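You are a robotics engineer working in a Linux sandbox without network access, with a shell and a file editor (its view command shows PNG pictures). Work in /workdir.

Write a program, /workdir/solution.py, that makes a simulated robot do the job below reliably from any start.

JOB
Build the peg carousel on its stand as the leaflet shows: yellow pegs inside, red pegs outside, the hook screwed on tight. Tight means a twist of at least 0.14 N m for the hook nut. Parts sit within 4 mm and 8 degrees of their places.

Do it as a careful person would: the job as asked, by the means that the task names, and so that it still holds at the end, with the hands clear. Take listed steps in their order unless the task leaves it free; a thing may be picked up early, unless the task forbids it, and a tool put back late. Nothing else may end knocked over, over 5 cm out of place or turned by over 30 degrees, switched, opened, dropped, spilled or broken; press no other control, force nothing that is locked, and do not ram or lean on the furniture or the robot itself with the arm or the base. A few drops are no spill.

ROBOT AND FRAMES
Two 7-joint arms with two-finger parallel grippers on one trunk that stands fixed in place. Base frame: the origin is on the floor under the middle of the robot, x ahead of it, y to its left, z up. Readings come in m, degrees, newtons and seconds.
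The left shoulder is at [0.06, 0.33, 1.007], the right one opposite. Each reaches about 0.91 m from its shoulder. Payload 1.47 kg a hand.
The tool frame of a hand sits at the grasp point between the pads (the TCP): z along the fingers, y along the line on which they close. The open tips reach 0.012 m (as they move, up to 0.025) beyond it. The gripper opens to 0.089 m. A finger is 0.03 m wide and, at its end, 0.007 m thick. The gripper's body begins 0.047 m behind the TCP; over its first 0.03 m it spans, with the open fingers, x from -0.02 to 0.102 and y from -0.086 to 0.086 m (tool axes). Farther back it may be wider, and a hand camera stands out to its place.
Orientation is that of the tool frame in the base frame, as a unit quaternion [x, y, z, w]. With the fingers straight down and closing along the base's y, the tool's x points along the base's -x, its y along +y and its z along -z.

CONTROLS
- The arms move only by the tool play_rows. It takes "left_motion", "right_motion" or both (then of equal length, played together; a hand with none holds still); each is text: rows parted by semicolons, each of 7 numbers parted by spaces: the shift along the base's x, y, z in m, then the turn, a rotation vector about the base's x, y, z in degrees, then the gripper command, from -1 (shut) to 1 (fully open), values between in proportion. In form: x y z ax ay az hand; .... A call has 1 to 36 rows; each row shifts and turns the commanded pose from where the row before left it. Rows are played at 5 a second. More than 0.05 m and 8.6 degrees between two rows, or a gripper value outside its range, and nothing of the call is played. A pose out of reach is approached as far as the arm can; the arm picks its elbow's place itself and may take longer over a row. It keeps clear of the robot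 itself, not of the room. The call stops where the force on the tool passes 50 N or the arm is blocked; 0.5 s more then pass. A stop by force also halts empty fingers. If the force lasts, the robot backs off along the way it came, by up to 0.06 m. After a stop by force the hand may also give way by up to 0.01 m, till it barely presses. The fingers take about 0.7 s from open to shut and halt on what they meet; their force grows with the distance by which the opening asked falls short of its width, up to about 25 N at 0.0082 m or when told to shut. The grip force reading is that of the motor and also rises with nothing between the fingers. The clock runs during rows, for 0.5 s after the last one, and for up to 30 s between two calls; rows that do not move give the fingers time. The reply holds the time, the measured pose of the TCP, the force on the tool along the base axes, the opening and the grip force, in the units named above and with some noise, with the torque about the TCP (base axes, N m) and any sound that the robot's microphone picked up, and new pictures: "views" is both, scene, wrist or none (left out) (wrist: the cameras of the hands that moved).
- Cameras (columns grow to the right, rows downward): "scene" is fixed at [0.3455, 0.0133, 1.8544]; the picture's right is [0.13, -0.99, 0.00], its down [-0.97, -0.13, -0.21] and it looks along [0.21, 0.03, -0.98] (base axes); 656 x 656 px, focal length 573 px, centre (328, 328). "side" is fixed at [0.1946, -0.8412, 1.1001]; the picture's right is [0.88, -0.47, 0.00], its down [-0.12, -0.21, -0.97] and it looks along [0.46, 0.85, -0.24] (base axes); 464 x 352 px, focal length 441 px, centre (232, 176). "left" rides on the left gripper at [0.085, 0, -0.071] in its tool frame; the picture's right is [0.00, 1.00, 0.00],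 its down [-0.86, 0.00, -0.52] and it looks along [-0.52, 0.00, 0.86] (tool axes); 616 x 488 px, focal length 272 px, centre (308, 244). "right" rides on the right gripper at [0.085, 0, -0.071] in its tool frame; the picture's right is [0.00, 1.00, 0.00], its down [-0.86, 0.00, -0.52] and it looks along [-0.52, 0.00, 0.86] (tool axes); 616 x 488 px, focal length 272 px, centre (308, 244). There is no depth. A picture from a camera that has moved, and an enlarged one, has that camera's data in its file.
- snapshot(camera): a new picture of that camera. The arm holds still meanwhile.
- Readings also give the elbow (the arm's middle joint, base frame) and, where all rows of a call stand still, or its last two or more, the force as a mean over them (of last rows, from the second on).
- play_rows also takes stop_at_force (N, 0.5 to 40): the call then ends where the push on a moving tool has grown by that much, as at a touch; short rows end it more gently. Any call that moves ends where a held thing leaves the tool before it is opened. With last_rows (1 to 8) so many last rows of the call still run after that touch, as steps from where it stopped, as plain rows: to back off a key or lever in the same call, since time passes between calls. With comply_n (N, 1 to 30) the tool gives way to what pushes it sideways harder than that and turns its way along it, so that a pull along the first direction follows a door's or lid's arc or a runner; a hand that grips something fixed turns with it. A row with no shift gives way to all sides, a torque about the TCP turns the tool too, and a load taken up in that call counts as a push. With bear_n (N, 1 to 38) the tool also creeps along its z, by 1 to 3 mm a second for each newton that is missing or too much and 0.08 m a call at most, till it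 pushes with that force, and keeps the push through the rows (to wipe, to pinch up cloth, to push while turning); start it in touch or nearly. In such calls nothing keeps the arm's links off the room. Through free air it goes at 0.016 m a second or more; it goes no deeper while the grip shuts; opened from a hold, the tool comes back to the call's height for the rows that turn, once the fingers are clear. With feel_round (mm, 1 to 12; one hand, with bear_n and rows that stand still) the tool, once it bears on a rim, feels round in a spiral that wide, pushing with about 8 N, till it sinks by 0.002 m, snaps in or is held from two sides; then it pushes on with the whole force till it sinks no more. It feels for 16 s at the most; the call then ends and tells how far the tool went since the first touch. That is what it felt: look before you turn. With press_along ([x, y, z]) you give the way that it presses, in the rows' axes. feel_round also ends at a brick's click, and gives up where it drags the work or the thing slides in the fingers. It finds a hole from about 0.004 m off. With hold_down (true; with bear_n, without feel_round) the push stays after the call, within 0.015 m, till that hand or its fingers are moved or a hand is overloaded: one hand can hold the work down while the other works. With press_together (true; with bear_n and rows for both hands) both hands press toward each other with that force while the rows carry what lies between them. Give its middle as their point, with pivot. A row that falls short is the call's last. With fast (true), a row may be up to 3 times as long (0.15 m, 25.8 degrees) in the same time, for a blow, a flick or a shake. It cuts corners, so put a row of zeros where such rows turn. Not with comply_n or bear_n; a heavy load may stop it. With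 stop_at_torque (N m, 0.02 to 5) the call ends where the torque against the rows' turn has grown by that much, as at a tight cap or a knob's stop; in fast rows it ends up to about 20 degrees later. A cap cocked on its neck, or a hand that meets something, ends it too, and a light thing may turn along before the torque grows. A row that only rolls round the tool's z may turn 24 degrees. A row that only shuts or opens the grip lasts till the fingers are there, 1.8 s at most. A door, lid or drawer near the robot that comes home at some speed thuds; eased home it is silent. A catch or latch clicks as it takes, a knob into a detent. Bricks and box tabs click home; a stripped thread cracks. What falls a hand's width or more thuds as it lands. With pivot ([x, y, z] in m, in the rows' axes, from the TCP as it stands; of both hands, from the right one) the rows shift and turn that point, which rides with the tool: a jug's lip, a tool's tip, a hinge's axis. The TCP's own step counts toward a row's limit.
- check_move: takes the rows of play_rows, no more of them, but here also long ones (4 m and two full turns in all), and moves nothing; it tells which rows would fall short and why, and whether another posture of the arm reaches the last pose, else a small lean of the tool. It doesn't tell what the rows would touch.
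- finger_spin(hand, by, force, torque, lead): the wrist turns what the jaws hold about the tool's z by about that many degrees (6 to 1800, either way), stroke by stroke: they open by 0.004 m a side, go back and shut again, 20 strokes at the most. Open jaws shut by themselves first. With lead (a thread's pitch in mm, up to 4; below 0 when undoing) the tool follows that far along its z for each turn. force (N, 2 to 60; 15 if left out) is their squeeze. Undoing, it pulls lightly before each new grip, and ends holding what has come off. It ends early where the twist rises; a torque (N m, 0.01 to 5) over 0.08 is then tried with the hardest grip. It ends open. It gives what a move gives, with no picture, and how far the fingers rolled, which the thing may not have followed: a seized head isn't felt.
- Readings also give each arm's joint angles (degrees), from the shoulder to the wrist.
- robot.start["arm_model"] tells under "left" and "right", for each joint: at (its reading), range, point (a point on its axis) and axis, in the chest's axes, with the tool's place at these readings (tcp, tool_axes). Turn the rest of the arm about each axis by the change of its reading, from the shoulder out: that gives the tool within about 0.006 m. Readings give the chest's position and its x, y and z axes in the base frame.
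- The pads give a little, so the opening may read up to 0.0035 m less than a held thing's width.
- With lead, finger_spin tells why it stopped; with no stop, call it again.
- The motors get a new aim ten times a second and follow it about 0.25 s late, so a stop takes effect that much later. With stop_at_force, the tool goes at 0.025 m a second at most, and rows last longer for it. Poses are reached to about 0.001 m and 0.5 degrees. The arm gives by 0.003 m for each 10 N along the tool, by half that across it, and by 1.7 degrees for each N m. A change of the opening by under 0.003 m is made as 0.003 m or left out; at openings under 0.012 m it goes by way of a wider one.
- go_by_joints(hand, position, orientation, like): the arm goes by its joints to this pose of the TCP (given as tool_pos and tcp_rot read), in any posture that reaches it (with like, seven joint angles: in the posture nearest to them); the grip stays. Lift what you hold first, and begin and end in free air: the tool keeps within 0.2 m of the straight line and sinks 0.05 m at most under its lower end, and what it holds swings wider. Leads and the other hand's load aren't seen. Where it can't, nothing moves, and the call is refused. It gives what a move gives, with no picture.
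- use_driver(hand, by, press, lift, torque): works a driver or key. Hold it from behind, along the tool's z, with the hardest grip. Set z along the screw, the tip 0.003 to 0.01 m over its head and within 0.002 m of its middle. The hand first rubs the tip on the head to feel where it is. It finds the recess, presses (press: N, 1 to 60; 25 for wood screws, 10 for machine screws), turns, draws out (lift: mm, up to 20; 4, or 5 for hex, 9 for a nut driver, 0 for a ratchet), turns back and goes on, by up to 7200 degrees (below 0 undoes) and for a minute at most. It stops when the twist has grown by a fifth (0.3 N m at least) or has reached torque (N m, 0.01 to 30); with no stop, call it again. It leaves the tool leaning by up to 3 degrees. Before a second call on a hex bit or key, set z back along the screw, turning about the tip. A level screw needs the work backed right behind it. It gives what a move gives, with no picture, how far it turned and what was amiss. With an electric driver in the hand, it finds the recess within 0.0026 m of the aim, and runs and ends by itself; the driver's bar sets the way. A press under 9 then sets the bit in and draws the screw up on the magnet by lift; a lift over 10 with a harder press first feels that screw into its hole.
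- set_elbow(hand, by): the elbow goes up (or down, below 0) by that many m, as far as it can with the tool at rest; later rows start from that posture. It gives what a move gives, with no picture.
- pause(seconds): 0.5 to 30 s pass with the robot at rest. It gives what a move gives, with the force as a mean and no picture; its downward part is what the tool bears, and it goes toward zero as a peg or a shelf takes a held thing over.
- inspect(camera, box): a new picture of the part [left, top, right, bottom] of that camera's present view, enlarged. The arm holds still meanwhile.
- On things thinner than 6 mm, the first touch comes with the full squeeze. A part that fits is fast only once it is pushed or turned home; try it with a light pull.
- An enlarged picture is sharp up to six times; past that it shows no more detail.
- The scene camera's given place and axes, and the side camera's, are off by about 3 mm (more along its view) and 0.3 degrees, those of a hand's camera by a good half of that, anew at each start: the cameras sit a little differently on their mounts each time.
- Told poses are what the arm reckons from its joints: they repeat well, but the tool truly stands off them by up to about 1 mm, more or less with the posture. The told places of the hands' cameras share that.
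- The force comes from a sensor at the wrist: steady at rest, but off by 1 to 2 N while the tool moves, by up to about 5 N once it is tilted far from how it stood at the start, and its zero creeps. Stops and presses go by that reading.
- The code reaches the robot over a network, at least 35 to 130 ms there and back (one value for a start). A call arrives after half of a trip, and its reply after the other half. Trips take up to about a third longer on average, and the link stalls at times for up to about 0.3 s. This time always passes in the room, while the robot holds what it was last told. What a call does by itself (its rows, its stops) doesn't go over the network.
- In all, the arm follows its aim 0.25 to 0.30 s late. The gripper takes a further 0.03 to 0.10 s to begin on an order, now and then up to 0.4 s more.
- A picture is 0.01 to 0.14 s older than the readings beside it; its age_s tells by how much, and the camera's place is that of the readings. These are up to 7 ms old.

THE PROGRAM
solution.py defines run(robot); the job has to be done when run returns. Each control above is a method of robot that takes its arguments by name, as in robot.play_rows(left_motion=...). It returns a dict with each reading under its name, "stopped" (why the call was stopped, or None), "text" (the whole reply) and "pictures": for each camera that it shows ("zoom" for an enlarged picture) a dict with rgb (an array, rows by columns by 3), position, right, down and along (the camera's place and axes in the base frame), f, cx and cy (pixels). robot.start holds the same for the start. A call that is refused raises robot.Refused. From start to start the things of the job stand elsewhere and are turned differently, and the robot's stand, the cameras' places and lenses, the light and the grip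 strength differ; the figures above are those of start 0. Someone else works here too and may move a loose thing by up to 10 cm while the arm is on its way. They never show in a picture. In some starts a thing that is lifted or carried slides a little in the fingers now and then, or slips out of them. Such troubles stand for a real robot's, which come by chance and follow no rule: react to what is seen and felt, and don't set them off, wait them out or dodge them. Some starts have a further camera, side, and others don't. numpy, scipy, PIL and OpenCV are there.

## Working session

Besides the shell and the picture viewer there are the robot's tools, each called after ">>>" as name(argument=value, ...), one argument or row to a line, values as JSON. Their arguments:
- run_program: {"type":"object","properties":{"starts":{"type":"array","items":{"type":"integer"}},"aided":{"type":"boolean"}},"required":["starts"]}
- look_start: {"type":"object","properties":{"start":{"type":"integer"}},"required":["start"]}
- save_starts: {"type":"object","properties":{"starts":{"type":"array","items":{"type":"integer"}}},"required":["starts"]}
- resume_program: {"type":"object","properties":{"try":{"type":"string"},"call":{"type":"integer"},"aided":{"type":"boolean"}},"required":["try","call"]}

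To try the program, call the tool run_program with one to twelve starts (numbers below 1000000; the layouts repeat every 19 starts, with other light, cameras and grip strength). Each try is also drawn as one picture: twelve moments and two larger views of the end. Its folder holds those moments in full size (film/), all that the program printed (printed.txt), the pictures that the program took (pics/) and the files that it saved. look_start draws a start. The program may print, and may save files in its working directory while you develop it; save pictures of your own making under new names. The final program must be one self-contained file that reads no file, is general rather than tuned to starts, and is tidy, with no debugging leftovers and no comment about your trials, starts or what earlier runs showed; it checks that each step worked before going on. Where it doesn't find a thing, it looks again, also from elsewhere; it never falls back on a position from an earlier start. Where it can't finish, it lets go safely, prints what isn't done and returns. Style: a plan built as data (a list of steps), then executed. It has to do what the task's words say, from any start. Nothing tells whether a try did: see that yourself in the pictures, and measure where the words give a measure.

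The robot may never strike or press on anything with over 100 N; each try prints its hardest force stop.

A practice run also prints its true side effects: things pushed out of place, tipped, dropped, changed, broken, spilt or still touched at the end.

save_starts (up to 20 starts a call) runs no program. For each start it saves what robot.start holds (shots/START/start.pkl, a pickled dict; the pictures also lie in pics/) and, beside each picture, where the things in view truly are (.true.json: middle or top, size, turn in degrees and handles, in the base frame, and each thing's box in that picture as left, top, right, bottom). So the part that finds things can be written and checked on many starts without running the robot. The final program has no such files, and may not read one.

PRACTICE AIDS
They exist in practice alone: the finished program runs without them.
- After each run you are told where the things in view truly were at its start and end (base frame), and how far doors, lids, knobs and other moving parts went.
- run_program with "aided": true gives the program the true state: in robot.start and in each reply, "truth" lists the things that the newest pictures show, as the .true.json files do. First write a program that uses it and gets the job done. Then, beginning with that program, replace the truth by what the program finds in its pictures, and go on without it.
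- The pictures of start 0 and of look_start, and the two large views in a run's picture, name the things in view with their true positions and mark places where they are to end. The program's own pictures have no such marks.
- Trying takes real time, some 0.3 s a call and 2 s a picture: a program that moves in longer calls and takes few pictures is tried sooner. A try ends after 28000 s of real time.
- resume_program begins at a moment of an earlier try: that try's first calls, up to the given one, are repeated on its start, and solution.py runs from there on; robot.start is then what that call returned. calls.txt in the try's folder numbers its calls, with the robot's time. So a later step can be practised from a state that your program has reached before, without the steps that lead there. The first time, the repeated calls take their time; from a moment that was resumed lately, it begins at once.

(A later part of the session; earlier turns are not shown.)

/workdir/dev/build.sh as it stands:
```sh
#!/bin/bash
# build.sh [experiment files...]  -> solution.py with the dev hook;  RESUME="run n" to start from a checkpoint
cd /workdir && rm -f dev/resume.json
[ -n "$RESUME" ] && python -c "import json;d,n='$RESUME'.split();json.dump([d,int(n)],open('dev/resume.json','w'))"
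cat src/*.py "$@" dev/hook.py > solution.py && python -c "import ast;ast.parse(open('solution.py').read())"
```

```bash
cd /workdir && cat src/60_bench.py src/62_kinds.py src/64_survey.py
```

```text
# ---------------------------------------------------------------- the work place

def way(azimuth, elevation):
    return turn(azimuth, -elevation)[:, 0]


def side_of(name):
    return 1 if name == "left" else -1


class Bench:
    """What stands fixed: the hub on its stand, and the mat with the racks on it and the leaflet behind it."""

    def __init__(self, hub, mat):
        self.hub, self.mat = hub, mat
        self.bodies = [(HUB, hub), (RACKS, mat), (MAT, mat), (LEAFLET, mat)]

    def grid(self, xs, ys, zs=(0,)):
        """Points given in mm from the middle of the mat's top."""
        return carry(self.mat, box(xs, ys, zs) * MM)

    def ground(self, points):
        on_mat = (abs(within(self.mat, points)[:, :2]) < MAT_HALF + MM).all(1)
        return self.mat[2, 3] - MAT_THICK * ~on_mat

    def by_leaflet(self, points):
        """Which points are at the leaflet or behind it."""
        x, y, z = np.moveaxis(within(self.mat, points), -1, 0)
        return (x > 0.172 + 0.45 * z) & (abs(y) < 0.215)

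    def over_table(self, points):
        x, y, _ = np.moveaxis(within(self.mat, points), -1, 0)
        return (x > TABLE[0, 0]) & (x < TABLE[-1, 0]) & (abs(y) < TABLE[-1, 1])

    def clutter(self, bodies=(), lift=0.0):
        """The bench with further bodies on it; with a lift, also the layer in which loose parts may stand."""
        return Clutter(self.bodies + list(bodies), lambda points: self.ground(points) + lift)


# ---------------------------------------------------------------- the parts and how to grip them

@dataclass(eq=False)
class Grip:
    """A part's pose in the tool frame; grips of one family differ only in the pads' offset from the bite."""
    pose: np.ndarray
    width: int
    cost: float
    family: tuple
    offset: tuple


@lru_cache(None)
def grips_on(shape, bites):
    """All grips on bites given as (centre, closing axis, width, cost), with the cost of a small contact added."""
    pad = box(np.arange(-14.25, 15, 1.5), [0], np.arange(-0.75, -38, -1.5)) * MM
    grips = []
    for (centre, axis, width, cost), flip, pitch in itertools.product(bites, (1, -1), range(0, 360, 15)):
        y = flip * np.array(axis, float)
        z = spin(y * np.radians(pitch)) @ (-UP if abs(y[2]) < 0.5 else np.array([1.0, 0, 0]))
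        R, tip = np.column_stack([np.cross(y, z), y, z]), finger_tip(width)
        for side, reach in itertools.product((0, -7, 7, -12, 12), (1.5, 4.5, 9, 18)):
            tool = pose(R, (centre - R @ (side, 0, tip - reach)) * MM)
            faces = [carry(tool, pad + np.array([0, sign * (width / 2 - 0.7), tip]) * MM) for sign in (1, -1)]
            patch = pad[np.maximum(*map(shape.distance, faces)) < 0][:, ::2] / MM
            if len(patch) > 9 and gripper_shape(width + 2).distance(within(tool, shape.cloud)).min() > 0.3 * MM:
                narrow, long = np.sqrt(np.linalg.eigvalsh(np.cov(patch.T)).clip(0))
                poor = 2 * ramp(narrow, 3, 1) + 1.5 * ramp(long, 5, 2) + ramp(len(patch), 70, 12) + abs(side) / 60
                grips.append(Grip(inverse(tool), width, cost + poor, (centre, axis, flip, pitch), (side, reach)))
    return grips


@dataclass(eq=False)
class Kind:
    """Entry is how far a part goes into its seat, slack how far above it the fingers may let go, crown where to press."""
    name: str
    shape: Shape
    colour: str
    count: int = 1
    bites: tuple = ()
    entry: float = 0.0
    slack: float = 0.0
    twins: tuple = (np.eye(4),)
    crown: tuple = (-0.002, 0, 0.012)

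    @property
    def grips(self):
        return grips_on(self.shape, self.bites)


@dataclass(eq=False)
class Part:
    kind: Kind
    pose: np.ndarray
    score: float = 1.0

    @property
    def body(self):
        return self.kind.shape, self.pose

    @property
    def middle(self):
        return carry(self.pose, self.kind.shape.middle)

    @property
    def corners(self):
        return carry(self.pose, self.kind.shape.corners)

    @property
    def outline(self):
        return carry(self.pose, self.kind.shape.edges[0])


@dataclass(eq=False)
class Seat:
    """The place of a part on its host, which is the seat of another part."""
    kind: Kind
    host: object
    offset: np.ndarray
    part: Part = None
    home: bool = False

    @property
    def pose(self):
        return (self.host.part.pose if self.host.part else self.host.pose) @ self.offset

    def misfit(self, T, place=None):
        """How far a part at pose T is beside this seat's axis, how high above the seat, and by how many degrees askew."""
        place = self.pose if place is None else place
        x, y, z = within(place, T[:3, 3])
        askew = lean(T[:3, 2]) if self.kind is HOOKS else min(degrees_between(place @ twin, T) for twin in self.kind.twins)
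        return np.hypot(x, y), z, askew


X, Y, Z = (1, 0, 0), (0, 1, 0), (0, 0, 1)
ARM_BITES = (((12, 0, 6), Y, 12, 0.0), ((25, 0, 6), Y, 12, 0.1), ((54, 0, 6), Y, 19, 0.4), ((100, 0, 6), Y, 19, 0.8),
             ((25, 0, 6), Z, 12, 0.3), ((54, 0, 6), Z, 12, 0.3), ((77, 0, 6), Z, 12, 0.3), ((100, 0, 6), Z, 12, 0.6),
             ((0, 0, -9), X, 12, 1.0), ((0, 2, -12), X, 12, 1.0), ((0, -2, -12), X, 12, 1.0))
PEG_BITES = (((0, 0, 5.5), Y, 16, 0.0), ((0, 0, 5.5), X, 20, 0.2), ((0, 0, -20), Y, 9, 0.3), ((0, 0, -36), Y, 9, 0.3),
             ((0, 0, -42), X, 10, 0.3), ((0, 0, -19.5), Z, 61, 0.5))
HOOK_BITES = (((0, 0, 57), Y, 8, 0.0),
              *(((0, 0, 6), tuple(turn(a)[:, 0]), 54, 0.6) for a in range(0, 180, 30)),
              *((tuple(turn(a) @ (21, 0, 6)), Z, 12, 0.0) for a in range(0, 360, 45)))
HALF_TURNS = (np.eye(4), pose(turn(180)))
HUBS = Kind("hub", HUB, "light")
ARMS = Kind("arm", ARM, "blue", 6, ARM_BITES, 0.020, 0.003)
HOOKS = Kind("hook", HOOK, "white", 1, HOOK_BITES, 0.011, 0.003, tuple(pose(turn(a)) for a in range(0, 360, 45)))
YELLOW_PEGS = Kind("yellow peg", PEG, "yellow", 6, PEG_BITES, 0.050, 0.018, HALF_TURNS, (0, 0, 0.011))
RED_PEGS = Kind("red peg", PEG, "red", 6, PEG_BITES, 0.050, 0.018, HALF_TURNS, (0, 0, 0.011))
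KINDS = (ARMS, YELLOW_PEGS, RED_PEGS, HOOKS)


# ---------------------------------------------------------------- finding the loose parts

CELL = 2 * MM
SPACE = np.array([(-0.225, -0.525, -0.008), (0.33, 0.525, 0.125)])
TRIAL_TURNS = np.array([turn(yaw) @ R for yaw in (0, 30, 60) for R in Rotation.create_group("O").as_matrix()])


class Chart:
    """One view's masks for one kind: pixels of its colour, those not yet explained, and those that are background."""

    def __init__(self, view, kind, bench):
        def mask(*names):
            return cv2.dilate(np.any([view.colour(name) > 127 for name in names], axis=0).astype(np.uint8), disc)

        size = 2 * int(1.0 * MM * view.f / (view.eye[2] - bench.mat[2, 3])) + 1
        disc = cv2.getStructuringElement(cv2.MORPH_ELLIPSE, (size, size))
        self.view, self.coloured = view, mask(kind.colour)
        self.fresh = self.coloured.copy()
        if kind.colour == "white":
            pixels = np.indices(view.size[::-1] // 4)[::-1].transpose(1, 2, 0) * 4 + 2.0
            table = bench.over_table(view.at_height(pixels, bench.mat[2, 3] - MAT_THICK)).astype(np.uint8)
            self.coloured = cv2.morphologyEx(self.coloured, cv2.MORPH_OPEN, np.ones((size + 2, size + 2)))
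            self.fresh = self.coloured & cv2.resize(table, self.coloured.shape[::-1], interpolation=cv2.INTER_NEAREST)
            self.background = cv2.erode((view.colour("bench") > 127).astype(np.uint8), disc) & ~mask("white")
        else:
            self.background = 1 - mask("blue", "yellow", "red", "glare")

    def tells(self, mask, points, known):
        """Which points this view shows, sharply enough, on the pixels of the mask."""
        pixels, depth = self.view.project(points)
        column, row = np.clip(pixels, 0, self.view.size - 1).astype(int).T
        hit = (mask[row, column] > 0) & (depth < 2 * MM * self.view.f)
        hit[hit] = self.view.shows(points[hit], known)
        return hit


def carve(charts, bench, known):
    """The points over the table that two views have in the colour and none shows as background."""
    origin = bench.mat @ pose(None, SPACE[0])
    nx, ny, nz = ((SPACE[1] - SPACE[0]) / CELL).astype(int)
    votes = np.zeros((nz, nx, ny), np.uint8)
    for chart in charts:
        view = chart.view
        lens = np.array([[view.f, 0, view.centre[0] - 0.5], [0, view.f, view.centre[1] - 0.5], [0, 0, 1]])
        x, y, z, at = (lens @ (inverse(view.pose) @ origin)[:3]).T
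        for level in range(nz if chart.fresh.any() else 0):
            warp = np.column_stack([y * CELL, x * CELL, at + z * CELL * level])
            votes[level] += cv2.warpPerspective(chart.coloured, warp, (ny, nx), flags=cv2.INTER_NEAREST | cv2.WARP_INVERSE_MAP)
    points = carry(origin, np.argwhere(votes >= 2)[:, [1, 2, 0]] * CELL)
    points = points[(points[:, 2] > bench.ground(points)) & ~bench.by_leaflet(points)]
    for chart in charts:
        points = points[~chart.tells(chart.background, points, known)]
    return outside(points, known, 0)


def unexplained(points, charts, known):
    """The points that two views show on coloured pixels which no known thing accounts for."""
    return points[sum(chart.tells(chart.fresh, points, known).astype(int) for chart in charts) >= 2]


def outside(points, bodies, by):
    """The points that are farther than this from all the bodies."""
    for shape, T in bodies:
        local = within(T, points)
        near = np.linalg.norm(local - shape.middle, axis=1) < shape.radius + by
        near[near] = shape.distance(local[near]) < by
        points = points[~near]
    return points


def lumps(points, least):
    """The connected groups of at least so many points, the largest first."""
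    if len(points) < least:
        return []
    cells = tuple(((points - points.min(0)) / (2 * CELL)).astype(int).T)
    filled = np.zeros(np.max(cells, axis=1) + 1, bool)
    filled[cells] = True
    labels = ndimage.label(filled, np.ones((3, 3, 3)))[0][cells]
    sizes = np.bincount(labels)
    return [points[labels == label] for label in np.argsort(-sizes) if sizes[label] >= least]


def guesses(kind, lump, solid, bench, count):
    """Distinct poses, at a lump of the carved solid, at which the kind's shape lies best within that solid."""
    shape = kind.shape
    low, high = lump.min(0) - shape.radius, lump.max(0) + shape.radius
    empty = np.ones(((high - low) / CELL).astype(int) + 2, bool)
    empty[tuple(np.round((solid[((solid > low) & (solid < high)).all(1)] - low) / CELL).astype(int).T)] = False
    away = ndimage.gaussian_filter(ndimage.distance_transform_edt(empty, CELL), 0.6)
    chart = np.stack([away, *np.gradient(away, CELL)], -1).astype(np.float32)
    model = thinned(shape.cloud, shape.radius / 7)
    centre = model.mean(0)
    seeds = [lump[np.linalg.norm(lump - lump.mean(0), axis=1).argmin()]]
    while len(seeds) < 12:
        distance = cKDTree(seeds).query(lump)[0]
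        if distance.max() < 0.6 * shape.radius:
            break
        seeds.append(lump[distance.argmax()])
    R, at = np.tile(TRIAL_TURNS, (len(seeds), 1, 1)), np.repeat(seeds, len(TRIAL_TURNS), axis=0)
    damping = len(model) * 0.02 * np.diag([1, 1, 1] + [0.2 * shape.radius ** 2] * 3)
    for step in range(24):
        arms = (model - centre) @ R.transpose(0, 2, 1)
        index = ((arms + (at - low)[:, None]) / CELL + 0.5).astype(int).transpose(2, 0, 1)
        values = chart.reshape(-1, 4)[np.ravel_multi_index(index, away.shape, mode="clip")]
        cost = np.minimum(values[..., 0], 4 * MM).mean(1)
        slope = np.concatenate([values[..., 1:], np.cross(arms, values[..., 1:])], -1)
        weighted = (slope / np.hypot(1, values[..., :1] / (4 * MM))).transpose(0, 2, 1)
        move = -np.linalg.solve(weighted @ slope + damping, weighted @ values[..., :1])[..., 0]
        R, at = Rotation.from_rotvec(move[:, 3:]).as_matrix() @ R, at + move[:, :3]
        if step in (7, 15, 23):
            best = np.argsort(cost)[:max(100, len(cost) // 2)]
            R, at, cost = R[best], at[best], cost[best]
    probes = shape.middle + np.diag(np.ptp(shape.corners, axis=0)) / 2
    cost[cKDTree(lump).query(at)[0] > 0.25 * shape.radius] = np.inf
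    chosen, twins = [], HALF_TURNS[:1 + (shape is PEG)]
    for T in (pose(r, a - r @ centre) for r, a, c in zip(R, at, cost) if c < min(cost.min() + 0.8 * MM, 2.5 * MM)):
        corners = carry(T, shape.corners)
        alike = (abs(carry(T @ twin, probes) - carry(other, probes)).max() < 4 * MM for other in chosen for twin in twins)
        if len(chosen) < count and (corners[:, 2] > bench.ground(corners) - 6 * MM).all() and not any(alike):
            chosen.append(T)
    return chosen


def best_fit(kind, poses, views, known):
    """The best fit of the kind's shape from several first guesses, if there is any."""
    rough = [fit(kind.shape, kind.colour, T, views, known, (4, 3, 2, 1, 0), stride=3) for T in poses]
    rough.sort(key=lambda f: -f.merit)
    fine = [fit(kind.shape, kind.colour, f.pose, views, known, (2, 1, 0, 0)) for f in rough[:2]]
    return max(fine, key=lambda f: f.merit, default=None)


def overlap(part, bodies):
    """Whether a good share of the part would lie inside the bodies."""
    points = carry(part.pose, part.kind.shape.cloud)
    return len(outside(points, bodies, 0.5 * MM)) < 0.7 * len(points)


def find_parts(kind, views, bench, known):
    """The parts of a kind that the views show besides the known bodies, the surest first."""
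    charts, known, found = [Chart(view, kind, bench) for view in views], list(known), []
    for chart, body in itertools.product(charts, known):
        if body[0] not in (RACKS, MAT):
            chart.view.paint(chart.fresh, body, 0, 2 * MM)
    solid = carve(charts, bench, known)
    waiting = [solid]
    while waiting:
        lump, *others = lumps(unexplained(waiting.pop(), charts, known), 100) or [None]
        waiting += others[::-1]
        best = lump is not None and best_fit(kind, guesses(kind, lump, solid, bench, 8), views, known)
        part = best and Part(kind, best.pose, best.score)
        if part and part.score > 0.35 and not overlap(part, known):
            found.append(part)
            known.append(part.body)
            for chart in charts:
                chart.view.paint(chart.fresh, part.body, 0, 2 * MM)
            solid, rest = outside(solid, [part.body], 1 * MM), outside(lump, [part.body], 2 * MM)
            waiting += [rest] if len(rest) < len(lump) - 50 else []
    return sorted(found, key=lambda part: -part.score)
```

```bash
cd /workdir && cat src/66_planner.py src/70_site.py
```

```text
# ---------------------------------------------------------------- planning a part's way

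MOUTH = prism(circle(14, 8)[:-1], [3]) * MM


@dataclass(eq=False)
class Hold:
    """A hand on a part at a station: the fingers come or go along back, opened to so many mm."""
    station: object
    grip: Grip
    opening: int
    back: np.ndarray
    cost: float

    @property
    def hand(self):
        return self.station.hand


class Station:
    """The ways in which one hand can hold a part where it lies or is to go; target is that part or seat."""

    def __init__(self, hand, target, at, clutter, extra=0.0, grips=None):
        self.hand, self.target, self.pose, self.clutter = hand, target, at, clutter
        self.grips, self.holds = grips or target.kind.grips, {}
        self.tools = at @ np.linalg.inv([grip.pose for grip in self.grips])
        leans = np.degrees(np.arccos(-self.tools[:, 2, 2].clip(-1, 1)))
        self.rough = np.where(leans < 70, extra + (leans / 40) ** 2 + [grip.cost for grip in self.grips], np.inf)
        if isinstance(target, Seat):
            self.rough += [seating_cost(target.kind, grip) for grip in self.grips]
        possible = np.isfinite(self.rough)
        joints, awkward = hand.chain.solve(self.tools[possible])
        self.rough[possible] += awkward
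        if isinstance(target, Seat) and target.kind is HOOKS:
            self.rough[possible] += ramp(joints[:, 6], 25 - ROLL, 85 - ROLL) * 3

    @cached_property
    def with_part(self):
        return self.clutter.plus((self.target.kind.shape, self.pose))

    def hold(self, index):
        """The hold with this grip, or None if the fingers have no room."""
        if index not in self.holds:
            self.holds[index] = self.find_hold(self.grips[index], self.tools[index], self.rough[index])
        return self.holds[index]

    def find_hold(self, grip, tool, cost):
        shut = gripper_shape(grip.width)
        headroom = self.clutter.headroom(shut, tool)
        if headroom < 1.2 * MM or self.clutter.spacing(shut, tool, 2 * MM) < 1.2 * MM:
            return None
        widest = self.with_part.spacing(gripper_shape(grip.width + 14), tool, 7 * MM)
        opening = grip.width + int(np.clip(7.5 + widest / MM, 4, 14))
        shape = gripper_shape(opening)
        upward = unit(UP - tool[:3, 1] * tool[2, 1])
        ways = [(min(self.with_part.spacing(shape, shifted(tool, back * d), 7 * MM) for d in (0, 0.012, 0.027, 0.05, HOVER)), back)
                for back in (upward, -tool[:3, 2])[:1 + (upward @ tool[:3, 2] > -0.99)]]
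        room, back = max(ways, key=lambda option: option[0] + option[1][2] * MM)
        room = min(room, *(self.clutter.spacing(shut, raised(tool, d), 7 * MM) for d in (0.015, 0.04, HOVER)))
        if isinstance(self.target, Seat):
            hovers = [shifted(tool, back * 0.02), raised(tool, self.target.kind.entry + 0.008)]
        else:
            hovers = [shifted(tool, back * HOVER), raised(tool, 0.05)]
        if room < 1.0 * MM or not self.hand.reaches(hovers, 4).all():
            return None
        cost += 4 * ramp(room, 6 * MM, 0) ** 2 + 0.5 * ramp(headroom, 3 * MM, 1 * MM)
        if isinstance(self.target, Seat):
            cost += 3 * self.clutter.hidden((hovers[1] @ HAND_CAMERA)[:3, 3], carry(self.target.pose, MOUTH)).mean()
        return Hold(self, grip, opening, back, cost)

    def ranked(self):
        return np.argsort(self.rough)[:np.isfinite(self.rough).sum()]


def seating_cost(kind, grip):
    """What speaks against pushing a part into its seat with this grip."""
    (x, _, z), axis, flip, pitch = grip.family
    if kind is HOOKS:
        return 0 if z > 50 and pitch == 0 and grip.offset == (0, 18) else np.inf
    if kind is ARMS:
        return x / 30 + (flip < 0) if axis == Y else np.inf
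    return 1.0 * (axis != Y) + 0.5 * (20 < pitch < 70) if z > 0 else np.inf


def best_holds(stations, count):
    """The best holds at these stations, one of each family at the most."""
    options = sorted(((s.rough[k], n, k) for n, s in enumerate(stations) for k in s.ranked()))
    best = {}
    for rough, number, index in options:
        station = stations[number]
        family = number, station.grips[index].family
        if family in best and best[family].cost <= rough:
            continue
        if len(best) >= count and sorted(hold.cost for hold in best.values())[count - 1] <= rough:
            break
        hold = station.hold(index)
        if hold and (family not in best or hold.cost < best[family].cost):
            best[family] = hold
    return sorted(best.values(), key=lambda hold: hold.cost)[:count]


@dataclass(eq=False)
class Pass:
    """A part goes, at this pose, to the taker's grip."""
    pose: np.ndarray
    taker: Hand
    grip: Grip
    cost: float


@dataclass(eq=False)
class Transfer:
    pick: Hold
    place: Hold
    passes: tuple = ()

    @property
    def cost(self):
        return self.pick.cost + self.place.cost + sum(step.cost for step in self.passes)


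def direct_transfer(picks, places):
    """The best way with one grip from any of the picks to any of the places."""
    pairs = [(pick, place) for pick in picks for place in places if pick.hand is place.hand]
    rough = np.array([pick.rough + place.rough for pick, place in pairs])
    best = None
    for flat in np.argsort(rough, axis=None)[:np.isfinite(rough).sum()]:
        pair, index = divmod(flat, rough.shape[1])
        if best and best.cost <= rough[pair, index]:
            break
        first = pairs[pair][0].hold(index)
        last = first and pairs[pair][1].hold(index)
        if last and (not best or first.cost + last.cost < best.cost):
            best = Transfer(first, last)
    return best


def apart(clutter, bodies, least):
    return all(clutter.spacing(*body, least) >= least for body in bodies)


PRESS_HOVER = 0.05


def fingertip_poses(hand, point, clutter):
    """The best tool poses that have the shut fingertips on a point, as (cost, hand, pose, the arm's bodies)."""
    turns = np.array(list(itertools.product(range(0, 360, 15), (0, 15, -15, 30, -30, 45, -45))))
    tools = np.array([pose(facing(*t), point - facing(*t) @ (-13 * np.sign(t[1]), 0, finger_tip(0)) * MM) for t in turns])
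    joints, awkward = hand.chain.solve(tools, 6)
    cost = awkward + (turns[:, 1] / 35) ** 2 + abs(joints[:, 6] - hand.reading("joint angles")[6]) / 300
    shut, options = gripper_shape(0), []
    for k in np.argsort(cost)[:np.isfinite(cost).sum()]:
        ends = [raised(tools[k], z) for z in (-0.004, PRESS_HOVER / 2, PRESS_HOVER)]
        if hand.reaches(ends).all() and all(clutter.spacing(shut, T, 5 * MM) > 4 * MM for T in ends):
            options.append((cost[k], hand, tools[k], [(shut, tools[k]), *hand.chain.bodies(joints[k])[1:]]))
    return options[:60]


def pressing_poses(hands, points, clutter):
    """A hand and its tool pose for each of one or two points that are to be pressed together, if there are any."""
    best, chosen = np.inf, None
    for order in itertools.permutations(hands, len(points)):
        firsts, *seconds = [fingertip_poses(hand, point, clutter) for hand, point in zip(order, points)]
        for cost, hand, tool, bodies in firsts:
            if not seconds and cost < best:
                best, chosen = cost, {hand: tool}
            taken = seconds and cost < best and Clutter(bodies, None)
            for more, other, other_tool, other_bodies in seconds[0] if taken else ():
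                if cost + more >= best:
                    break
                room = min(taken.spacing(*body, 0.05) for body in other_bodies)
                if room > 0.015 and (total := cost + more + 2 * ramp(room, 0.05, 0.015)) < best:
                    best, chosen = total, {hand: tool, other: other_tool}
    return chosen


PASS_PLAY = 12


@lru_cache(None)
def passing_room(shape, given, taken):
    """The least room between two grippers, and between them and the part, while it changes hands."""
    if given.pose[2, :3] @ taken.pose[2, :3] > 0.3:
        return 0.0
    room = 0.01
    for still, moving in ((given, taken), (taken, given)):
        other = carry(moving.pose @ inverse(still.pose), gripper_shape(still.width).cloud)
        other = other[np.linalg.norm(other, axis=1) < 0.25]
        opened = gripper_shape(moving.width + PASS_PLAY)
        for back in (0, 0.02, 0.045, HOVER):
            room = min(room, opened.distance(other + UP * back).min(),
                       2 * opened.distance(carry(moving.pose, shape.cloud) + UP * back).min())
            if room < 4 * MM:
                return room
    return room


def meeting(kind, giver, given, taker, taken, clutter, spots):
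    """The best pass between two hands with these grips, if there is one."""
    room = passing_room(kind.shape, given, taken)
    if room < 4 * MM:
        return None
    a, b = given.pose[2, :3], taken.pose[2, :3]
    across = unit(a - b) * side_of(taker.name)
    down = unit(a + b + 1e-3 * (given.pose[0, :3] - across * (across @ given.pose[0, :3])))
    frame = np.column_stack([np.cross(down, across), across, -down])
    turns = [turn(yaw, 0, roll) @ turn(0, pitch) @ frame.T for yaw, roll, pitch in
             itertools.product((0, -25, 25), (0, -20, 20), (0, -20, -45, 20))]
    poses = np.array([pose(R, spot - R @ kind.shape.middle) for R in turns for spot in spots])
    cost, postures = 0, []
    for hand, grip in ((giver, given), (taker, taken)):
        tools = poses @ inverse(grip.pose)
        joints, awkward = hand.chain.solve(tools)
        cost = cost + awkward + hand.chain.solve(tools @ pose(None, -UP * HOVER), margin=8)[1] + ramp(tools[:, 2, 2], -0.5, 0.3)
        postures.append((hand, grip, tools, joints))
    cost = cost / 2 + 4 * (poses[:, 2, 3] - poses[:, 2, 3].min())
    for k in np.argsort(cost)[:min(12, np.isfinite(cost).sum())]:
        shapes = [(gripper_shape(grip.width + PASS_PLAY), tools[k]) for _, grip, tools, _ in postures]
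        one, two = (hand.chain.bodies(joints[k])[2:] for hand, _, _, joints in postures)
        if all(clutter.gap(*body) >= 0.015 for body in shapes + [(kind.shape, poses[k])]) and apart(Clutter(one, None), two, 0.02):
            return Pass(poses[k], taker, taken, 3 + cost[k] + 2 * ramp(room, 10 * MM, 4 * MM))
    return None


def passed_transfer(picks, places, clutter, spots):
    """The best way from any of the picks to any of the places by one pass between the hands, or else by two."""
    kind = picks[0].target.kind
    firsts, lasts = ([hold for name in HANDS for hold in best_holds([s for s in stations if s.hand.name == name], 24)]
                     for stations in (picks, places))
    pairs, best = sorted(itertools.product(firsts, lasts), key=lambda pair: pair[0].cost + pair[1].cost), None
    meet = lru_cache(None)(lambda *holds: meeting(kind, *holds, clutter, spots))
    for first, last in pairs:
        if best and best.cost <= first.cost + last.cost + 3.5:
            break
        step = first.hand is not last.hand and meet(first.hand, first.grip, last.hand, last.grip)
        if step and (not best or first.cost + last.cost + step.cost < best.cost):
            best = Transfer(first, last, (step,))
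    between = {grip.family: grip for grip in sorted(kind.grips, key=lambda grip: -grip.cost) if grip.family[3] % 45 == 0}
    between = sorted(between.values(), key=lambda grip: grip.cost)
    for first, last in [pair for pair in pairs if pair[0].hand is pair[1].hand][:20]:
        hand, other = first.hand, first.hand.other
        for grip in between:
            if best and best.cost <= first.cost + last.cost + grip.cost + 8:
                break
            there = passing_room(kind.shape, grip, last.grip) >= 4 * MM and meet(hand, first.grip, other, grip)
            back = there and meet(other, grip, hand, last.grip)
            if back and (not best or first.cost + last.cost + there.cost + back.cost < best.cost):
                best = Transfer(first, last, (there, back))
                break
    return best


# ---------------------------------------------------------------- what is where

SURE = 0.6
LOOSE_LAYER = 0.065


class Site:
    """The robot at the bench, with what it knows of the loose parts and of the carousel so far."""

    def __init__(self, robot):
        self.rig = Rig(robot)
        self.hands = list(self.rig.hands.values())
        self.bench, self.loose, self.missed, self.surveys = None, [], [], 0
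        self.setbacks = 0
        self.hub = Seat(HUBS, None, np.eye(4))
        self.arm_seats = arms = [Seat(ARMS, self.hub, slot) for slot in SLOTS]
        self.groups = {"every other slot": arms[::2], "the slots between": arms[1::2],
                       "the stud": [Seat(HOOKS, self.hub, pose(None, (0, 0, 0.012)))],
                       "the inner holes": [Seat(YELLOW_PEGS, arm, pose(None, (0.054, 0, 0.012))) for arm in arms],
                       "the outer holes": [Seat(RED_PEGS, arm, pose(None, (0.100, 0, 0.012))) for arm in arms]}
        self.seats = [seat for group in self.groups.values() for seat in group]

    @property
    def parts(self):
        return self.loose + [seat.part for seat in self.seats if seat.part]

    @property
    def spokes(self):
        """Points that span the carousel's arms."""
        return carry(self.bench.hub, prism(circle(130, 12), [12]) * MM)

    def others(self, *parts):
        """All known bodies but these parts."""
        left_out = [part.kind.shape for part in parts if part.kind is HUBS]
        return [body for body in self.bench.bodies if body[0] not in left_out] + [p.body for p in self.parts if p not in parts]

    def clutter(self, *without):
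        return Clutter(self.others(*without), self.bench.ground)

    def airspace(self, hand):
        """What a travelling hand keeps clear of: also the other hand and any part that is not where it was."""
        load = [hand.other.load.body] if hand.other.load else []
        return Clutter(self.others() + hand.other.bodies + load, lambda points: self.bench.ground(points) + LOOSE_LAYER)

    def go(self, hand, goal, opening=None):
        """Travels to the goal; where no straight way suits the arm, by way of its rest."""
        if hand.route(goal, self.airspace(hand)) is None:
            self.retire(hand)
            above = raised(goal, max(0, self.bench.mat[2, 3] + 0.27 - goal[2, 3]))
            if hand.route(goal, self.airspace(hand)) is None and np.isfinite(hand.chain.solve(above[None], 3)[1][0]):
                hand.swing(above)
        hand.travel(goal, self.airspace(hand), opening)

    def retire(self, hand):
        """Takes a hand to its rest, where it hides nothing and is in nobody's way."""
        if np.linalg.norm(hand.tool[:3, 3] - hand.rest[:3, 3]) < 0.01:
            return
        if self.bench and hand.route(hand.rest, self.airspace(hand)):
            hand.travel(hand.rest, self.airspace(hand))
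        elif self.bench:
            hand.move(raised(hand.tool, max(0.0, self.bench.mat[2, 3] + 0.27 - hand.tool[2, 3])))
        if abs(hand.reading("joint angles") - hand.chain.solve(hand.rest[None])[0][0]).max() > 25 and not hand.swing(hand.rest):
            hand.move(pose(hand.tool[:3, :3], blend(hand.tool, hand.rest, 0.5)[:3, 3]))
            hand.swing(hand.rest)

    def watch(self, hand, target, azimuth, elevation, distance):
        """Brings the hand's camera to look at the target; tells whether it could."""
        self.retire(hand.other)
        goal = hand.vantage(target, way(side_of(hand.name) * azimuth, elevation), distance, self.airspace(hand))
        if goal is not None:
            self.go(hand, goal, FULL_OPENING)
        return goal is not None

    def find_bench(self):
        """Finds the hub and the mat, and on them and on the finger pads how the cameras sit."""
        if self.hub.part:
            return
        for camera in (self.rig.scene, self.rig.scene, *(hand.camera for hand in self.hands)):
            view = camera.take(camera.whole().centre, 1)
            hub, likeness = spot((hub_face, (0.045, 0.045)), "light", view, (0.62, 0, 0.82), (0.25, 0.35), range(0, 60, 6))
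            if likeness > 0.55:
                break
        else:
            raise Setback("the hub is not in sight")
        bare = (lambda p: (MAT.distance(p - UP * MM) < 0) & (RACKS.distance(p + UP * MM) > 0), (0.19, 0.47))
        mat = spot(bare, "mat", view, hub[:3, 3] - UP * HUB_HEIGHT, (0.1, 0.1), np.arange(-6, 7, 1.5))[0]
        self.bench = Bench(hub, mat)
        wide, close = [view], self.rig.scene.look(carry(hub, HUB.corners))
        for hand, (azimuth, elevation, distance) in itertools.product(self.hands, ((170, 62, 0.33), (110, 55, 0.19))):
            if self.watch(hand, hub[:3, 3], azimuth, elevation, distance):
                wide.append(hand.camera.take(hand.camera.whole().centre, 1))
                close += hand.camera.look(carry(hub, HUB.corners), 0.004)
        for view in wide[::-1]:
            view.balance(self.bench.grid(range(-150, 151, 20), range(-420, 421, 20)))
        level = stiffness(0.03, (0.03, 0.03, 10))
        for reaches, doubt in (((10, 7, 5, 3, 2, 1, 0, 0), 5 * MM), ((2, 1, 0, 0), None)):
            marks = [pad_mark(view) for view in wide if view.mount is not self.rig.scene.mount]
            hub_fit = fit(HUB, "light", hub, close, reaches=reaches, prior=level, doubt=doubt)
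            mat = pose(mat[:3, :3], (*mat[:2, 3], hub_fit.pose[2, 3] - HUB_HEIGHT))
            mat_fit = fit(MAT, "mat", mat, wide, reaches=reaches, prior=level, stride=2, doubt=doubt)
            calibrate([hub_fit, mat_fit], marks)
            hub, mat = hub_fit.pose, mat_fit.pose
        if hub_fit.score < SURE:
            raise Setback("the hub does not look as it should")
        self.bench = Bench(pose(turn(heading(hub[:, 0])), hub[:3, 3]),
                           pose(turn(heading(mat[:, 0])), (*mat[:2, 3], hub[2, 3] - HUB_HEIGHT)))
        self.hub.part = Part(HUBS, self.bench.hub)

    def refit(self, part, views, reaches=(2, 1, 0, 0), **options):
        """Measures a known part anew; tells whether the views bear it out."""
        found = fit(part.kind.shape, part.kind.colour, part.pose, views, self.others(part), reaches, **options)
        part.score = found.score
        if found.score > 0.4:
            part.pose = found.pose
        return found.score > 0.4

    def about_hub(self, degrees):
        axis = pose(None, self.bench.hub[:3, 3])
        return axis @ pose(turn(degrees)) @ inverse(axis)

    def turn_carousel(self, degrees):
        """Notes that the carousel has turned within its play on the stand."""
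        for seat in (self.hub, *self.seats):
            if seat.part:
                seat.part.pose = self.about_hub(degrees) @ seat.part.pose

    def sight(self, host, views, loads):
        """The fit of the hub or of one of its arms, if the views bear it out; follows the carousel's turn."""
        prior, fits = stiffness(1.0 * MM, (0.5, 1, 2) if host.kind is ARMS else (0.2, 0.2, 2)), []
        for yaw in (0, 2.5, -2.5, 5, -5):
            fits.append(fit(host.kind.shape, host.kind.colour, self.about_hub(yaw) @ host.pose, views,
                            self.others(host) + loads, (3, 2, 1, 0, 0, 0), prior, doubt=0.1 * MM))
            if fits[-1].score > 0.75 or fits[-1].expected < 35:
                break
        best = max(fits, key=lambda f: f.score)
        log("   host", [round(f.score, 2) for f in fits], best.expected, tw(host.pose, best.pose))
        if best.score < 0.5 or best.expected < 35:
            return None
        self.turn_carousel(heading(best.pose[:3, 0] @ host.pose[:3, :3]))
        return best

    def tipped(self, toward, degrees):
        """The hub's pose when the carousel has tipped toward a point, over the rim on which it stands."""
        hub = self.hub.part.pose
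        out = unit((toward - hub[:3, 3]) * (1, 1, 0))
        rim = pose(None, hub[:3, 3] + 0.02 * out - 0.035 * UP)
        return rim @ pose(spin(np.cross(UP, out) * np.radians(degrees))) @ inverse(rim) @ hub

    def sight_carousel(self, hand):
        """The hub's pose as the hand's camera has its six arms, fitted as one, if it makes them out."""
        views, hub = hand.camera.look(self.spokes), self.hub.part.pose
        others = self.others(*(seat.part for seat in self.arm_seats))
        guesses = [self.about_hub(yaw) @ hub for yaw in (0, -4, 4)] + [self.tipped(seat.pose[:3, 3], 6) for seat in self.arm_seats]
        fits = [fit(STAR, "blue", T, views, others, (10, 7, 5, 4, 3, 2, 1, 1, 0, 0), stiffness(3 * MM, 3), doubt=0.1 * MM) for T in guesses]
        best = max(fits, key=lambda f: f.merit)
        log("   star", [round(f.score, 2) for f in fits], best.expected, tw(self.hub.part.pose, best.pose))
        _FITS.append((STAR, best, others)); shot("star")
        return best.pose if best.score > 0.25 and best.expected > 300 else None

    def glance(self, hand):
        """A picture of the carousel past the hand's load."""
        view = hand.camera.look(self.spokes)[0]
        view.blockers.append(hand.load.body)
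        return view

    def moved_share(self, before, after, moved):
        """How much of the way to another pose of its hub the carousel has gone between two glances."""
        hub, seated = self.hub.part.pose, [seat.part for seat in self.seats if seat.part]
        points = np.vstack([visible_edges(*part.body, before, self.others(part), 2)[0] for part in seated])
        points = (points[:, None] + np.vstack([np.eye(3), -np.eye(3)]) * MM).reshape(-1, 3)
        shares = np.linspace(0, 1, 5)
        places = [carry(blend(hub, moved, share) @ inverse(hub), points) for share in shares]
        seen = after.shows(places[0]) & after.shows(places[-1])
        if seen.sum() < 100:
            raise Setback("the carousel is out of sight")

        def colours(view, at):
            return sample(cv2.GaussianBlur(view.rgb, (0, 0), 1.5), view.project(at[seen])[0][None])

        unlike = [abs(colours(after, at) - colours(before, points)).mean() for at in places]
        log("   unlike", np.round(unlike, 1), seen.sum())
        return shares[np.argmin(unlike)]

    def lacking(self, kind):
        return kind.count - sum(part.kind is kind for part in self.parts)

    def look_around(self, point):
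        """Pictures of the table about a point, from three sides."""
        hand = self.rig.hands["left" if point[1] > 0 else "right"]
        ring = carry(pose(None, point), box(range(-240, 241, 30), range(-270, 271, 30), (0, 60)) * MM)
        ring = ring[self.bench.over_table(ring) & ~self.bench.by_leaflet(ring)]
        views = []
        for azimuth, elevation in ((100, 50), (175, 62), (-100, 50)):
            if self.watch(hand, point, azimuth + 25 * ((self.surveys + 1) % 3 - 1), elevation, 0.36):
                views += hand.camera.look(ring, tiles=2)
        return views

    def survey(self):
        """Checks the known loose parts from above, and looks around until all the others are found."""
        for hand in self.hands:
            self.retire(hand)
        above = self.rig.scene.look(self.bench.grid(range(-207, 231, 40), range(-510, 511, 40), (-9, 60)), tiles=3)
        steady = stiffness(0.5 * MM, 0.5)
        for part in list(self.loose):
            seen = fit(part.kind.shape, part.kind.colour, part.pose, above, self.others(part), (2, 1, 0, 0), steady)
            if seen.expected > 15 and seen.score < 0.45:
                self.lose(part)
        halves, ends = list(self.bench.grid([0], (270, -270))), list(self.bench.grid((-90, 90), (100, -100)))
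        missed = [np.r_[point[:2].clip(halves[1][:2] - 0.13, halves[0][:2] + 0.13), halves[0][2]] for point in self.missed]
        views = list(above)
        for points in (missed[:2], halves, None, ends[:2], ends[2:]):
            doubtful = [part for part in self.loose if part.score < SURE]
            if not doubtful and not any(map(self.lacking, KINDS)):
                break
            points = [part.middle for part in doubtful[:2]] if points is None else points
            views += [view for point in points for view in self.look_around(point)]
            if points:
                self.search(views)
        self.missed, self.surveys = [], self.surveys + 1

    def search(self, views):
        self.loose = [part for part in self.loose if part.score >= SURE]
        found = []
        for kind in filter(self.lacking, KINDS):
            found += find_parts(kind, views, self.bench, self.others())[:self.lacking(kind)]
            self.loose += [part for part in found if part.kind is kind]
        for part in found:
            self.refit(part, views)
        for part, seat in itertools.product(found, self.seats):
            if seat.kind is part.kind and not seat.part and np.less(seat.misfit(part.pose), (5 * MM, 25 * MM, 12)).all():
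                seat.part = part
                self.loose.remove(part)

    def lose(self, part):
        """Forgets where a part is, but not where to look for it first."""
        self.missed.append(part.middle)
        self.loose = [other for other in self.loose if other is not part]


def pad_mark(view):
    """Where the open finger pads are, and where a hand camera's view has them."""
    tool, blockers, view.blockers = view.told @ inverse(HAND_CAMERA), view.blockers, ()
    seen = fit(PADS, "black", tool, [view], reaches=(4, 3, 2, 1, 0, 0), prior=stiffness(0.005, 0.05), doubt=1e-5)
    view.blockers = blockers
    return view, tool[:3, 3], seen.pose[:3, 3]
```

```bash
cd /workdir && cp -r src bak/src_033 && dev/build.sh && ls dev/resume.json; cat dev/diag.sh dev/sub.py; df -h /workdir | tail -1; du -sh runs
```

```text
#!/bin/bash
# diag.sh run [tail]
cat /workdir/runs/$1*/diag.txt | grep -v '^  File\|^    ' | sed 's/np.float64//g; s/array//g; s/stopped in row/row/; s/the force on the tool changed by as much as was asked.*/force/' | cut -c1-210 | tail -${2:-1000}
import glob,atexit,sys
_pending={}
def sub(f,a,b):
    """replace a by b in whichever src file holds it; nothing is written unless done() is reached"""
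    fs=[x for x in (glob.glob('/workdir/src/*.py') if '/' not in f else [f])]
    hits=[x for x in fs if a in _pending.get(x,open(x).read())]
    if len(hits)>1: hits=[x for x in hits if '/src/'+f in x]
    assert len(hits)==1,('FILES',hits,a[:80])
    s=_pending.get(hits[0],open(hits[0]).read()); assert s.count(a)==1,('COUNT',s.count(a),a[:80]); _pending[hits[0]]=s.replace(a,b)
def done():
    for f,s in _pending.items(): open(f,'w').write(s)
    print('edited',[f.split('/')[-1] for f in _pending]);_pending.clear()
/dev/vda        252G  2.7G   79G   4% /
1.1G	runsls: cannot access 'dev/resume.json': No such file or directory
```

>>> run_program(
  starts=[1,3,4,5],
  aided=true,
)

```text
start 1: the program crashed; ended at 7 s after 2 calls; force stops 0; side effects: none; picture: runs/033_start1/film.png
truly, at the start (base frame, m): carousel arm middle [0.675, 0.44, 0.768], turned 0.0 degrees; hanging peg middle [0.583, -0.371, 0.779], turned -134.0 degrees; hanging peg middle [0.782, -0.229, 0.779], turned 164.0 degrees; carousel arm middle [0.671, 0.376, 0.771], turned -179.0 degrees; hanging peg middle [0.61, -0.052, 0.779], turned 27.0 degrees; hanging peg middle [0.552, -0.273, 0.779], turned -123.0 degrees; carousel arm middle [0.781, 0.34, 0.756], turned 91.0 degrees; hanging peg middle [0.752, -0.36, 0.779], turned -136.0 degrees; hanging peg middle [0.706, -0.101, 0.779], turned -55.0 degrees; carousel arm middle [0.557, 0.321, 0.756], turned -68.0 degrees; hanging peg middle [0.681, -0.367, 0.779], turned -100.0 degrees; hanging peg middle [0.759, -0.317, 0.779], turned -49.0 degrees; carousel arm middle [0.694, 0.3, 0.771], turned -163.0 degrees; hanging peg middle [0.779, 0.032, 0.779], turned 127.0 degrees; hanging peg middle [0.722, -0.296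, 0.779], turned 179.0 degrees; carousel arm middle [0.627, 0.145, 0.756], turned -90.0 degrees
truly, at the end (base frame, m): carousel arm middle [0.675, 0.44, 0.768], turned 0.0 degrees; hanging peg middle [0.583, -0.371, 0.779], turned -134.0 degrees; hanging peg middle [0.782, -0.229, 0.779], turned 164.0 degrees; carousel arm middle [0.671, 0.376, 0.771], turned -179.0 degrees; hanging peg middle [0.61, -0.052, 0.779], turned 27.0 degrees; hanging peg middle [0.552, -0.273, 0.779], turned -123.0 degrees; carousel arm middle [0.781, 0.34, 0.756], turned 91.0 degrees; hanging peg middle [0.752, -0.36, 0.779], turned -136.0 degrees; hanging peg middle [0.706, -0.101, 0.779], turned -55.0 degrees; carousel arm middle [0.557, 0.321, 0.756], turned -68.0 degrees; hanging peg middle [0.681, -0.367, 0.779], turned -100.0 degrees; hanging peg middle [0.759, -0.317, 0.779], turned -49.0 degrees; carousel arm middle [0.694, 0.3, 0.771], turned -163.0 degrees; hanging peg middle [0.779, 0.032, 0.779], turned 127.0 degrees; hanging peg middle [0.722, -0.296, 0.779], turned 179.0 degrees; carousel arm middle [0.627, 0.145, 0.756], turned -90.0 degrees
real 5 s, cpu 0 s, calls 3
Traceback (most recent call last):
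  File "solution.py", line 2487, in run
    try: _run(REC)
         ~~~~^^^^^
  File "solution.py", line 2366, in run
    job.level()
    ~~~~~~~~~^^
  File "solution.py", line 2431, in g
    if after: after(s,x,r,*a)
              ~~~~~^^^^^^^^^^
  File "solution.py", line 2465, in <lambda>
    for n in ('tighten','level','look_over'): _wrap(Job,n,lambda s,*a,n=n:log(n),lambda s,x,r,*a,n=n:save(s,n))
                                                                                                     ~~~~^^^^^
  File "solution.py", line 2414, in save
    _pk.dump(dict(hubpart=j.hub.part.pose,hub=j.bench.hub,mat=j.bench.mat,mounts=[(c.mount.offset,c.mount.grey) for c in _cams(j)],loose=[_pt(p) for p in j.loose],seats=[_pt(s.part) for s in j.seats],home=[s.home for s in j.seats],
                          ^^^^^^^^^^^^^^^
AttributeError: 'NoneType' object has no attribute 'pose'

start 3: the program crashed; ended at 6 s after 2 calls; force stops 0; side effects: none; picture: runs/033_start3/film.png
truly, at the start (base frame, m): carousel arm middle [0.679, 0.394, 0.756], turned 99.0 degrees; hanging peg middle [0.468, -0.37, 0.779], turned -113.0 degrees; hanging peg middle [0.563, -0.256, 0.779], turned -177.0 degrees; carousel arm middle [0.571, 0.445, 0.751], turned -85.0 degrees; hanging peg middle [0.458, 0.016, 0.779], turned 37.0 degrees; hanging peg middle [0.636, -0.304, 0.779], turned -155.0 degrees; carousel arm middle [0.465, 0.455, 0.756], turned -176.0 degrees; hanging peg middle [0.509, -0.394, 0.779], turned 155.0 degrees; hanging peg middle [0.63, -0.038, 0.779], turned 180.0 degrees; carousel arm middle [0.634, 0.287, 0.756], turned -92.0 degrees; hanging peg middle [0.409, -0.364, 0.779], turned -5.0 degrees; hanging peg middle [0.548, -0.365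, 0.779], turned 19.0 degrees; carousel arm middle [0.449, 0.299, 0.756], turned 52.0 degrees; hanging peg middle [0.54, -0.048, 0.779], turned 96.0 degrees; hanging peg middle [0.627, -0.24, 0.779], turned -118.0 degrees; carousel arm middle [0.584, 0.14, 0.756], turned 3.0 degrees
truly, at the end (base frame, m): carousel arm middle [0.679, 0.394, 0.756], turned 99.0 degrees; hanging peg middle [0.468, -0.37, 0.779], turned -113.0 degrees; hanging peg middle [0.563, -0.256, 0.779], turned -177.0 degrees; carousel arm middle [0.571, 0.445, 0.751], turned -85.0 degrees; hanging peg middle [0.458, 0.016, 0.779], turned 37.0 degrees; hanging peg middle [0.636, -0.304, 0.779], turned -155.0 degrees; carousel arm middle [0.465, 0.455, 0.756], turned -176.0 degrees; hanging peg middle [0.509, -0.394, 0.779], turned 155.0 degrees; hanging peg middle [0.63, -0.038, 0.779], turned 180.0 degrees; carousel arm middle [0.634, 0.287, 0.756], turned -92.0 degrees; hanging peg middle [0.409, -0.364, 0.779], turned -5.0 degrees; hanging peg middle [0.548, -0.365, 0.779], turned 19.0 degrees; carousel arm middle [0.449, 0.299, 0.756], turned 52.0 degrees; hanging peg middle [0.54, -0.048, 0.779], turned 96.0 degrees; hanging peg middle [0.627, -0.24, 0.779], turned -118.0 degrees; carousel arm middle [0.584, 0.14, 0.756], turned 3.0 degrees
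real 4 s, cpu 0 s, calls 3
Traceback (most recent call last):
  File "solution.py", line 2487, in run
    try: _run(REC)
         ~~~~^^^^^
  File "solution.py", line 2366, in run
    job.level()
    ~~~~~~~~~^^
  File "solution.py", line 2431, in g
    if after: after(s,x,r,*a)
              ~~~~~^^^^^^^^^^
  File "solution.py", line 2465, in <lambda>
    for n in ('tighten','level','look_over'): _wrap(Job,n,lambda s,*a,n=n:log(n),lambda s,x,r,*a,n=n:save(s,n))
                                                                                                     ~~~~^^^^^
  File "solution.py", line 2414, in save
    _pk.dump(dict(hubpart=j.hub.part.pose,hub=j.bench.hub,mat=j.bench.mat,mounts=[(c.mount.offset,c.mount.grey) for c in _cams(j)],loose=[_pt(p) for p in j.loose],seats=[_pt(s.part) for s in j.seats],home=[s.home for s in j.seats],
                          ^^^^^^^^^^^^^^^
AttributeError: 'NoneType' object has no attribute 'pose'

start 4: the program crashed; ended at 6 s after 2 calls; force stops 0; side effects: none; picture: runs/033_start4/film.png
truly, at the start (base frame, m): carousel arm middle [0.547, 0.35, 0.756], turned -85.0 degrees; hanging peg middle [0.742, -0.281, 0.779], turned -111.0 degrees; hanging peg middle [0.606, -0.211, 0.779], turned -74.0 degrees; carousel arm middle [0.718, 0.463, 0.752], turned 87.0 degrees; hanging peg middle [0.51, 0.091, 0.779], turned 146.0 degrees; hanging peg middle [0.52, -0.342, 0.779], turned 170.0 degrees; carousel arm middle [0.777, 0.293, 0.756], turned 95.0 degrees; hanging peg middle [0.592, -0.386, 0.779], turned 179.0 degrees; hanging peg middle [0.782, -0.059, 0.779], turned 3.0 degrees; carousel arm middle [0.675, 0.308, 0.768], turned 0.0 degrees; hanging peg middle [0.594, -0.332, 0.779], turned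 -170.0 degrees; hanging peg middle [0.505, -0.194, 0.779], turned -105.0 degrees; carousel arm middle [0.675, 0.264, 0.768], turned 0.0 degrees; hanging peg middle [0.712, 0.112, 0.779], turned 169.0 degrees; hanging peg middle [0.736, -0.218, 0.779], turned -106.0 degrees; carousel arm middle [0.619, 0.164, 0.756], turned -7.0 degrees
truly, at the end (base frame, m): carousel arm middle [0.547, 0.35, 0.756], turned -85.0 degrees; hanging peg middle [0.742, -0.281, 0.779], turned -111.0 degrees; hanging peg middle [0.606, -0.211, 0.779], turned -74.0 degrees; carousel arm middle [0.718, 0.463, 0.752], turned 87.0 degrees; hanging peg middle [0.51, 0.091, 0.779], turned 146.0 degrees; hanging peg middle [0.52, -0.342, 0.779], turned 170.0 degrees; carousel arm middle [0.777, 0.293, 0.756], turned 95.0 degrees; hanging peg middle [0.592, -0.386, 0.779], turned 179.0 degrees; hanging peg middle [0.782, -0.059, 0.779], turned 3.0 degrees; carousel arm middle [0.675, 0.308, 0.768], turned 0.0 degrees; hanging peg middle [0.594, -0.332, 0.779], turned -170.0 degrees; hanging peg middle [0.505, -0.194, 0.779], turned -105.0 degrees; carousel arm middle [0.675, 0.264, 0.768], turned 0.0 degrees; hanging peg middle [0.712, 0.112, 0.779], turned 169.0 degrees; hanging peg middle [0.736, -0.218, 0.779], turned -106.0 degrees; carousel arm middle [0.619, 0.164, 0.756], turned -7.0 degrees
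real 4 s, cpu 0 s, calls 3
Traceback (most recent call last):
  File "solution.py", line 2487, in run
    try: _run(REC)
         ~~~~^^^^^
  File "solution.py", line 2366, in run
    job.level()
    ~~~~~~~~~^^
  File "solution.py", line 2431, in g
    if after: after(s,x,r,*a)
              ~~~~~^^^^^^^^^^
  File "solution.py", line 2465, in <lambda>
    for n in ('tighten','level','look_over'): _wrap(Job,n,lambda s,*a,n=n:log(n),lambda s,x,r,*a,n=n:save(s,n))
                                                                                                     ~~~~^^^^^
  File "solution.py", line 2414, in save
    _pk.dump(dict(hubpart=j.hub.part.pose,hub=j.bench.hub,mat=j.bench.mat,mounts=[(c.mount.offset,c.mount.grey) for c in _cams(j)],loose=[_pt(p) for p in j.loose],seats=[_pt(s.part) for s in j.seats],home=[s.home for s in j.seats],
                          ^^^^^^^^^^^^^^^
AttributeError: 'NoneType' object has no attribute 'pose'

start 5: the program crashed; ended at 7 s after 2 calls; force stops 0; side effects: none; picture: runs/033_start5/film.png
truly, at the start (base frame, m): carousel arm middle [0.728, 0.439, 0.767], turned 176.0 degrees; hanging peg middle [0.785, -0.253, 0.779], turned 15.0 degrees; hanging peg middle [0.638, -0.356, 0.779], turned -40.0 degrees; carousel arm middle [0.591, 0.454, 0.751], turned -131.0 degrees; hanging peg middle [0.76, -0.146, 0.779], turned -58.0 degrees; hanging peg middle [0.771, -0.216, 0.779], turned -156.0 degrees; carousel arm middle [0.675, 0.352, 0.768], turned 0.0 degrees; hanging peg middle [0.751, -0.305, 0.779], turned 117.0 degrees; hanging peg middle [0.536, 0.032, 0.779], turned 69.0 degrees; carousel arm middle [0.536, 0.312, 0.756], turned 128.0 degrees; hanging peg middle [0.528, -0.361, 0.779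], turned 110.0 degrees; hanging peg middle [0.653, -0.256, 0.78], turned 1.0 degrees; carousel arm middle [0.675, 0.264, 0.768], turned 0.0 degrees; hanging peg middle [0.722, -0.076, 0.779], turned -153.0 degrees; hanging peg middle [0.525, -0.293, 0.779], turned 112.0 degrees; carousel arm middle [0.688, 0.172, 0.756], turned 106.0 degrees
truly, at the end (base frame, m): carousel arm middle [0.728, 0.439, 0.767], turned 176.0 degrees; hanging peg middle [0.785, -0.253, 0.779], turned 15.0 degrees; hanging peg middle [0.638, -0.356, 0.779], turned -40.0 degrees; carousel arm middle [0.591, 0.454, 0.751], turned -131.0 degrees; hanging peg middle [0.76, -0.146, 0.779], turned -58.0 degrees; hanging peg middle [0.771, -0.216, 0.779], turned -156.0 degrees; carousel arm middle [0.675, 0.352, 0.768], turned 0.0 degrees; hanging peg middle [0.751, -0.305, 0.779], turned 117.0 degrees; hanging peg middle [0.536, 0.032, 0.779], turned 69.0 degrees; carousel arm middle [0.536, 0.312, 0.756], turned 128.0 degrees; hanging peg middle [0.528, -0.361, 0.779], turned 110.0 degrees; hanging peg middle [0.653, -0.256, 0.78], turned 1.0 degrees; carousel arm middle [0.675, 0.264, 0.768], turned 0.0 degrees; hanging peg middle [0.722, -0.076, 0.779], turned -153.0 degrees; hanging peg middle [0.525, -0.293, 0.779], turned 112.0 degrees; carousel arm middle [0.688, 0.172, 0.756], turned 106.0 degrees
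real 5 s, cpu 0 s, calls 3
Traceback (most recent call last):
  File "solution.py", line 2487, in run
    try: _run(REC)
         ~~~~^^^^^
  File "solution.py", line 2366, in run
    job.level()
    ~~~~~~~~~^^
  File "solution.py", line 2431, in g
    if after: after(s,x,r,*a)
              ~~~~~^^^^^^^^^^
  File "solution.py", line 2465, in <lambda>
    for n in ('tighten','level','look_over'): _wrap(Job,n,lambda s,*a,n=n:log(n),lambda s,x,r,*a,n=n:save(s,n))
                                                                                                     ~~~~^^^^^
  File "solution.py", line 2414, in save
    _pk.dump(dict(hubpart=j.hub.part.pose,hub=j.bench.hub,mat=j.bench.mat,mounts=[(c.mount.offset,c.mount.grey) for c in _cams(j)],loose=[_pt(p) for p in j.loose],seats=[_pt(s.part) for s in j.seats],home=[s.home for s in j.seats],
                          ^^^^^^^^^^^^^^^
AttributeError: 'NoneType' object has no attribute 'pose'
```

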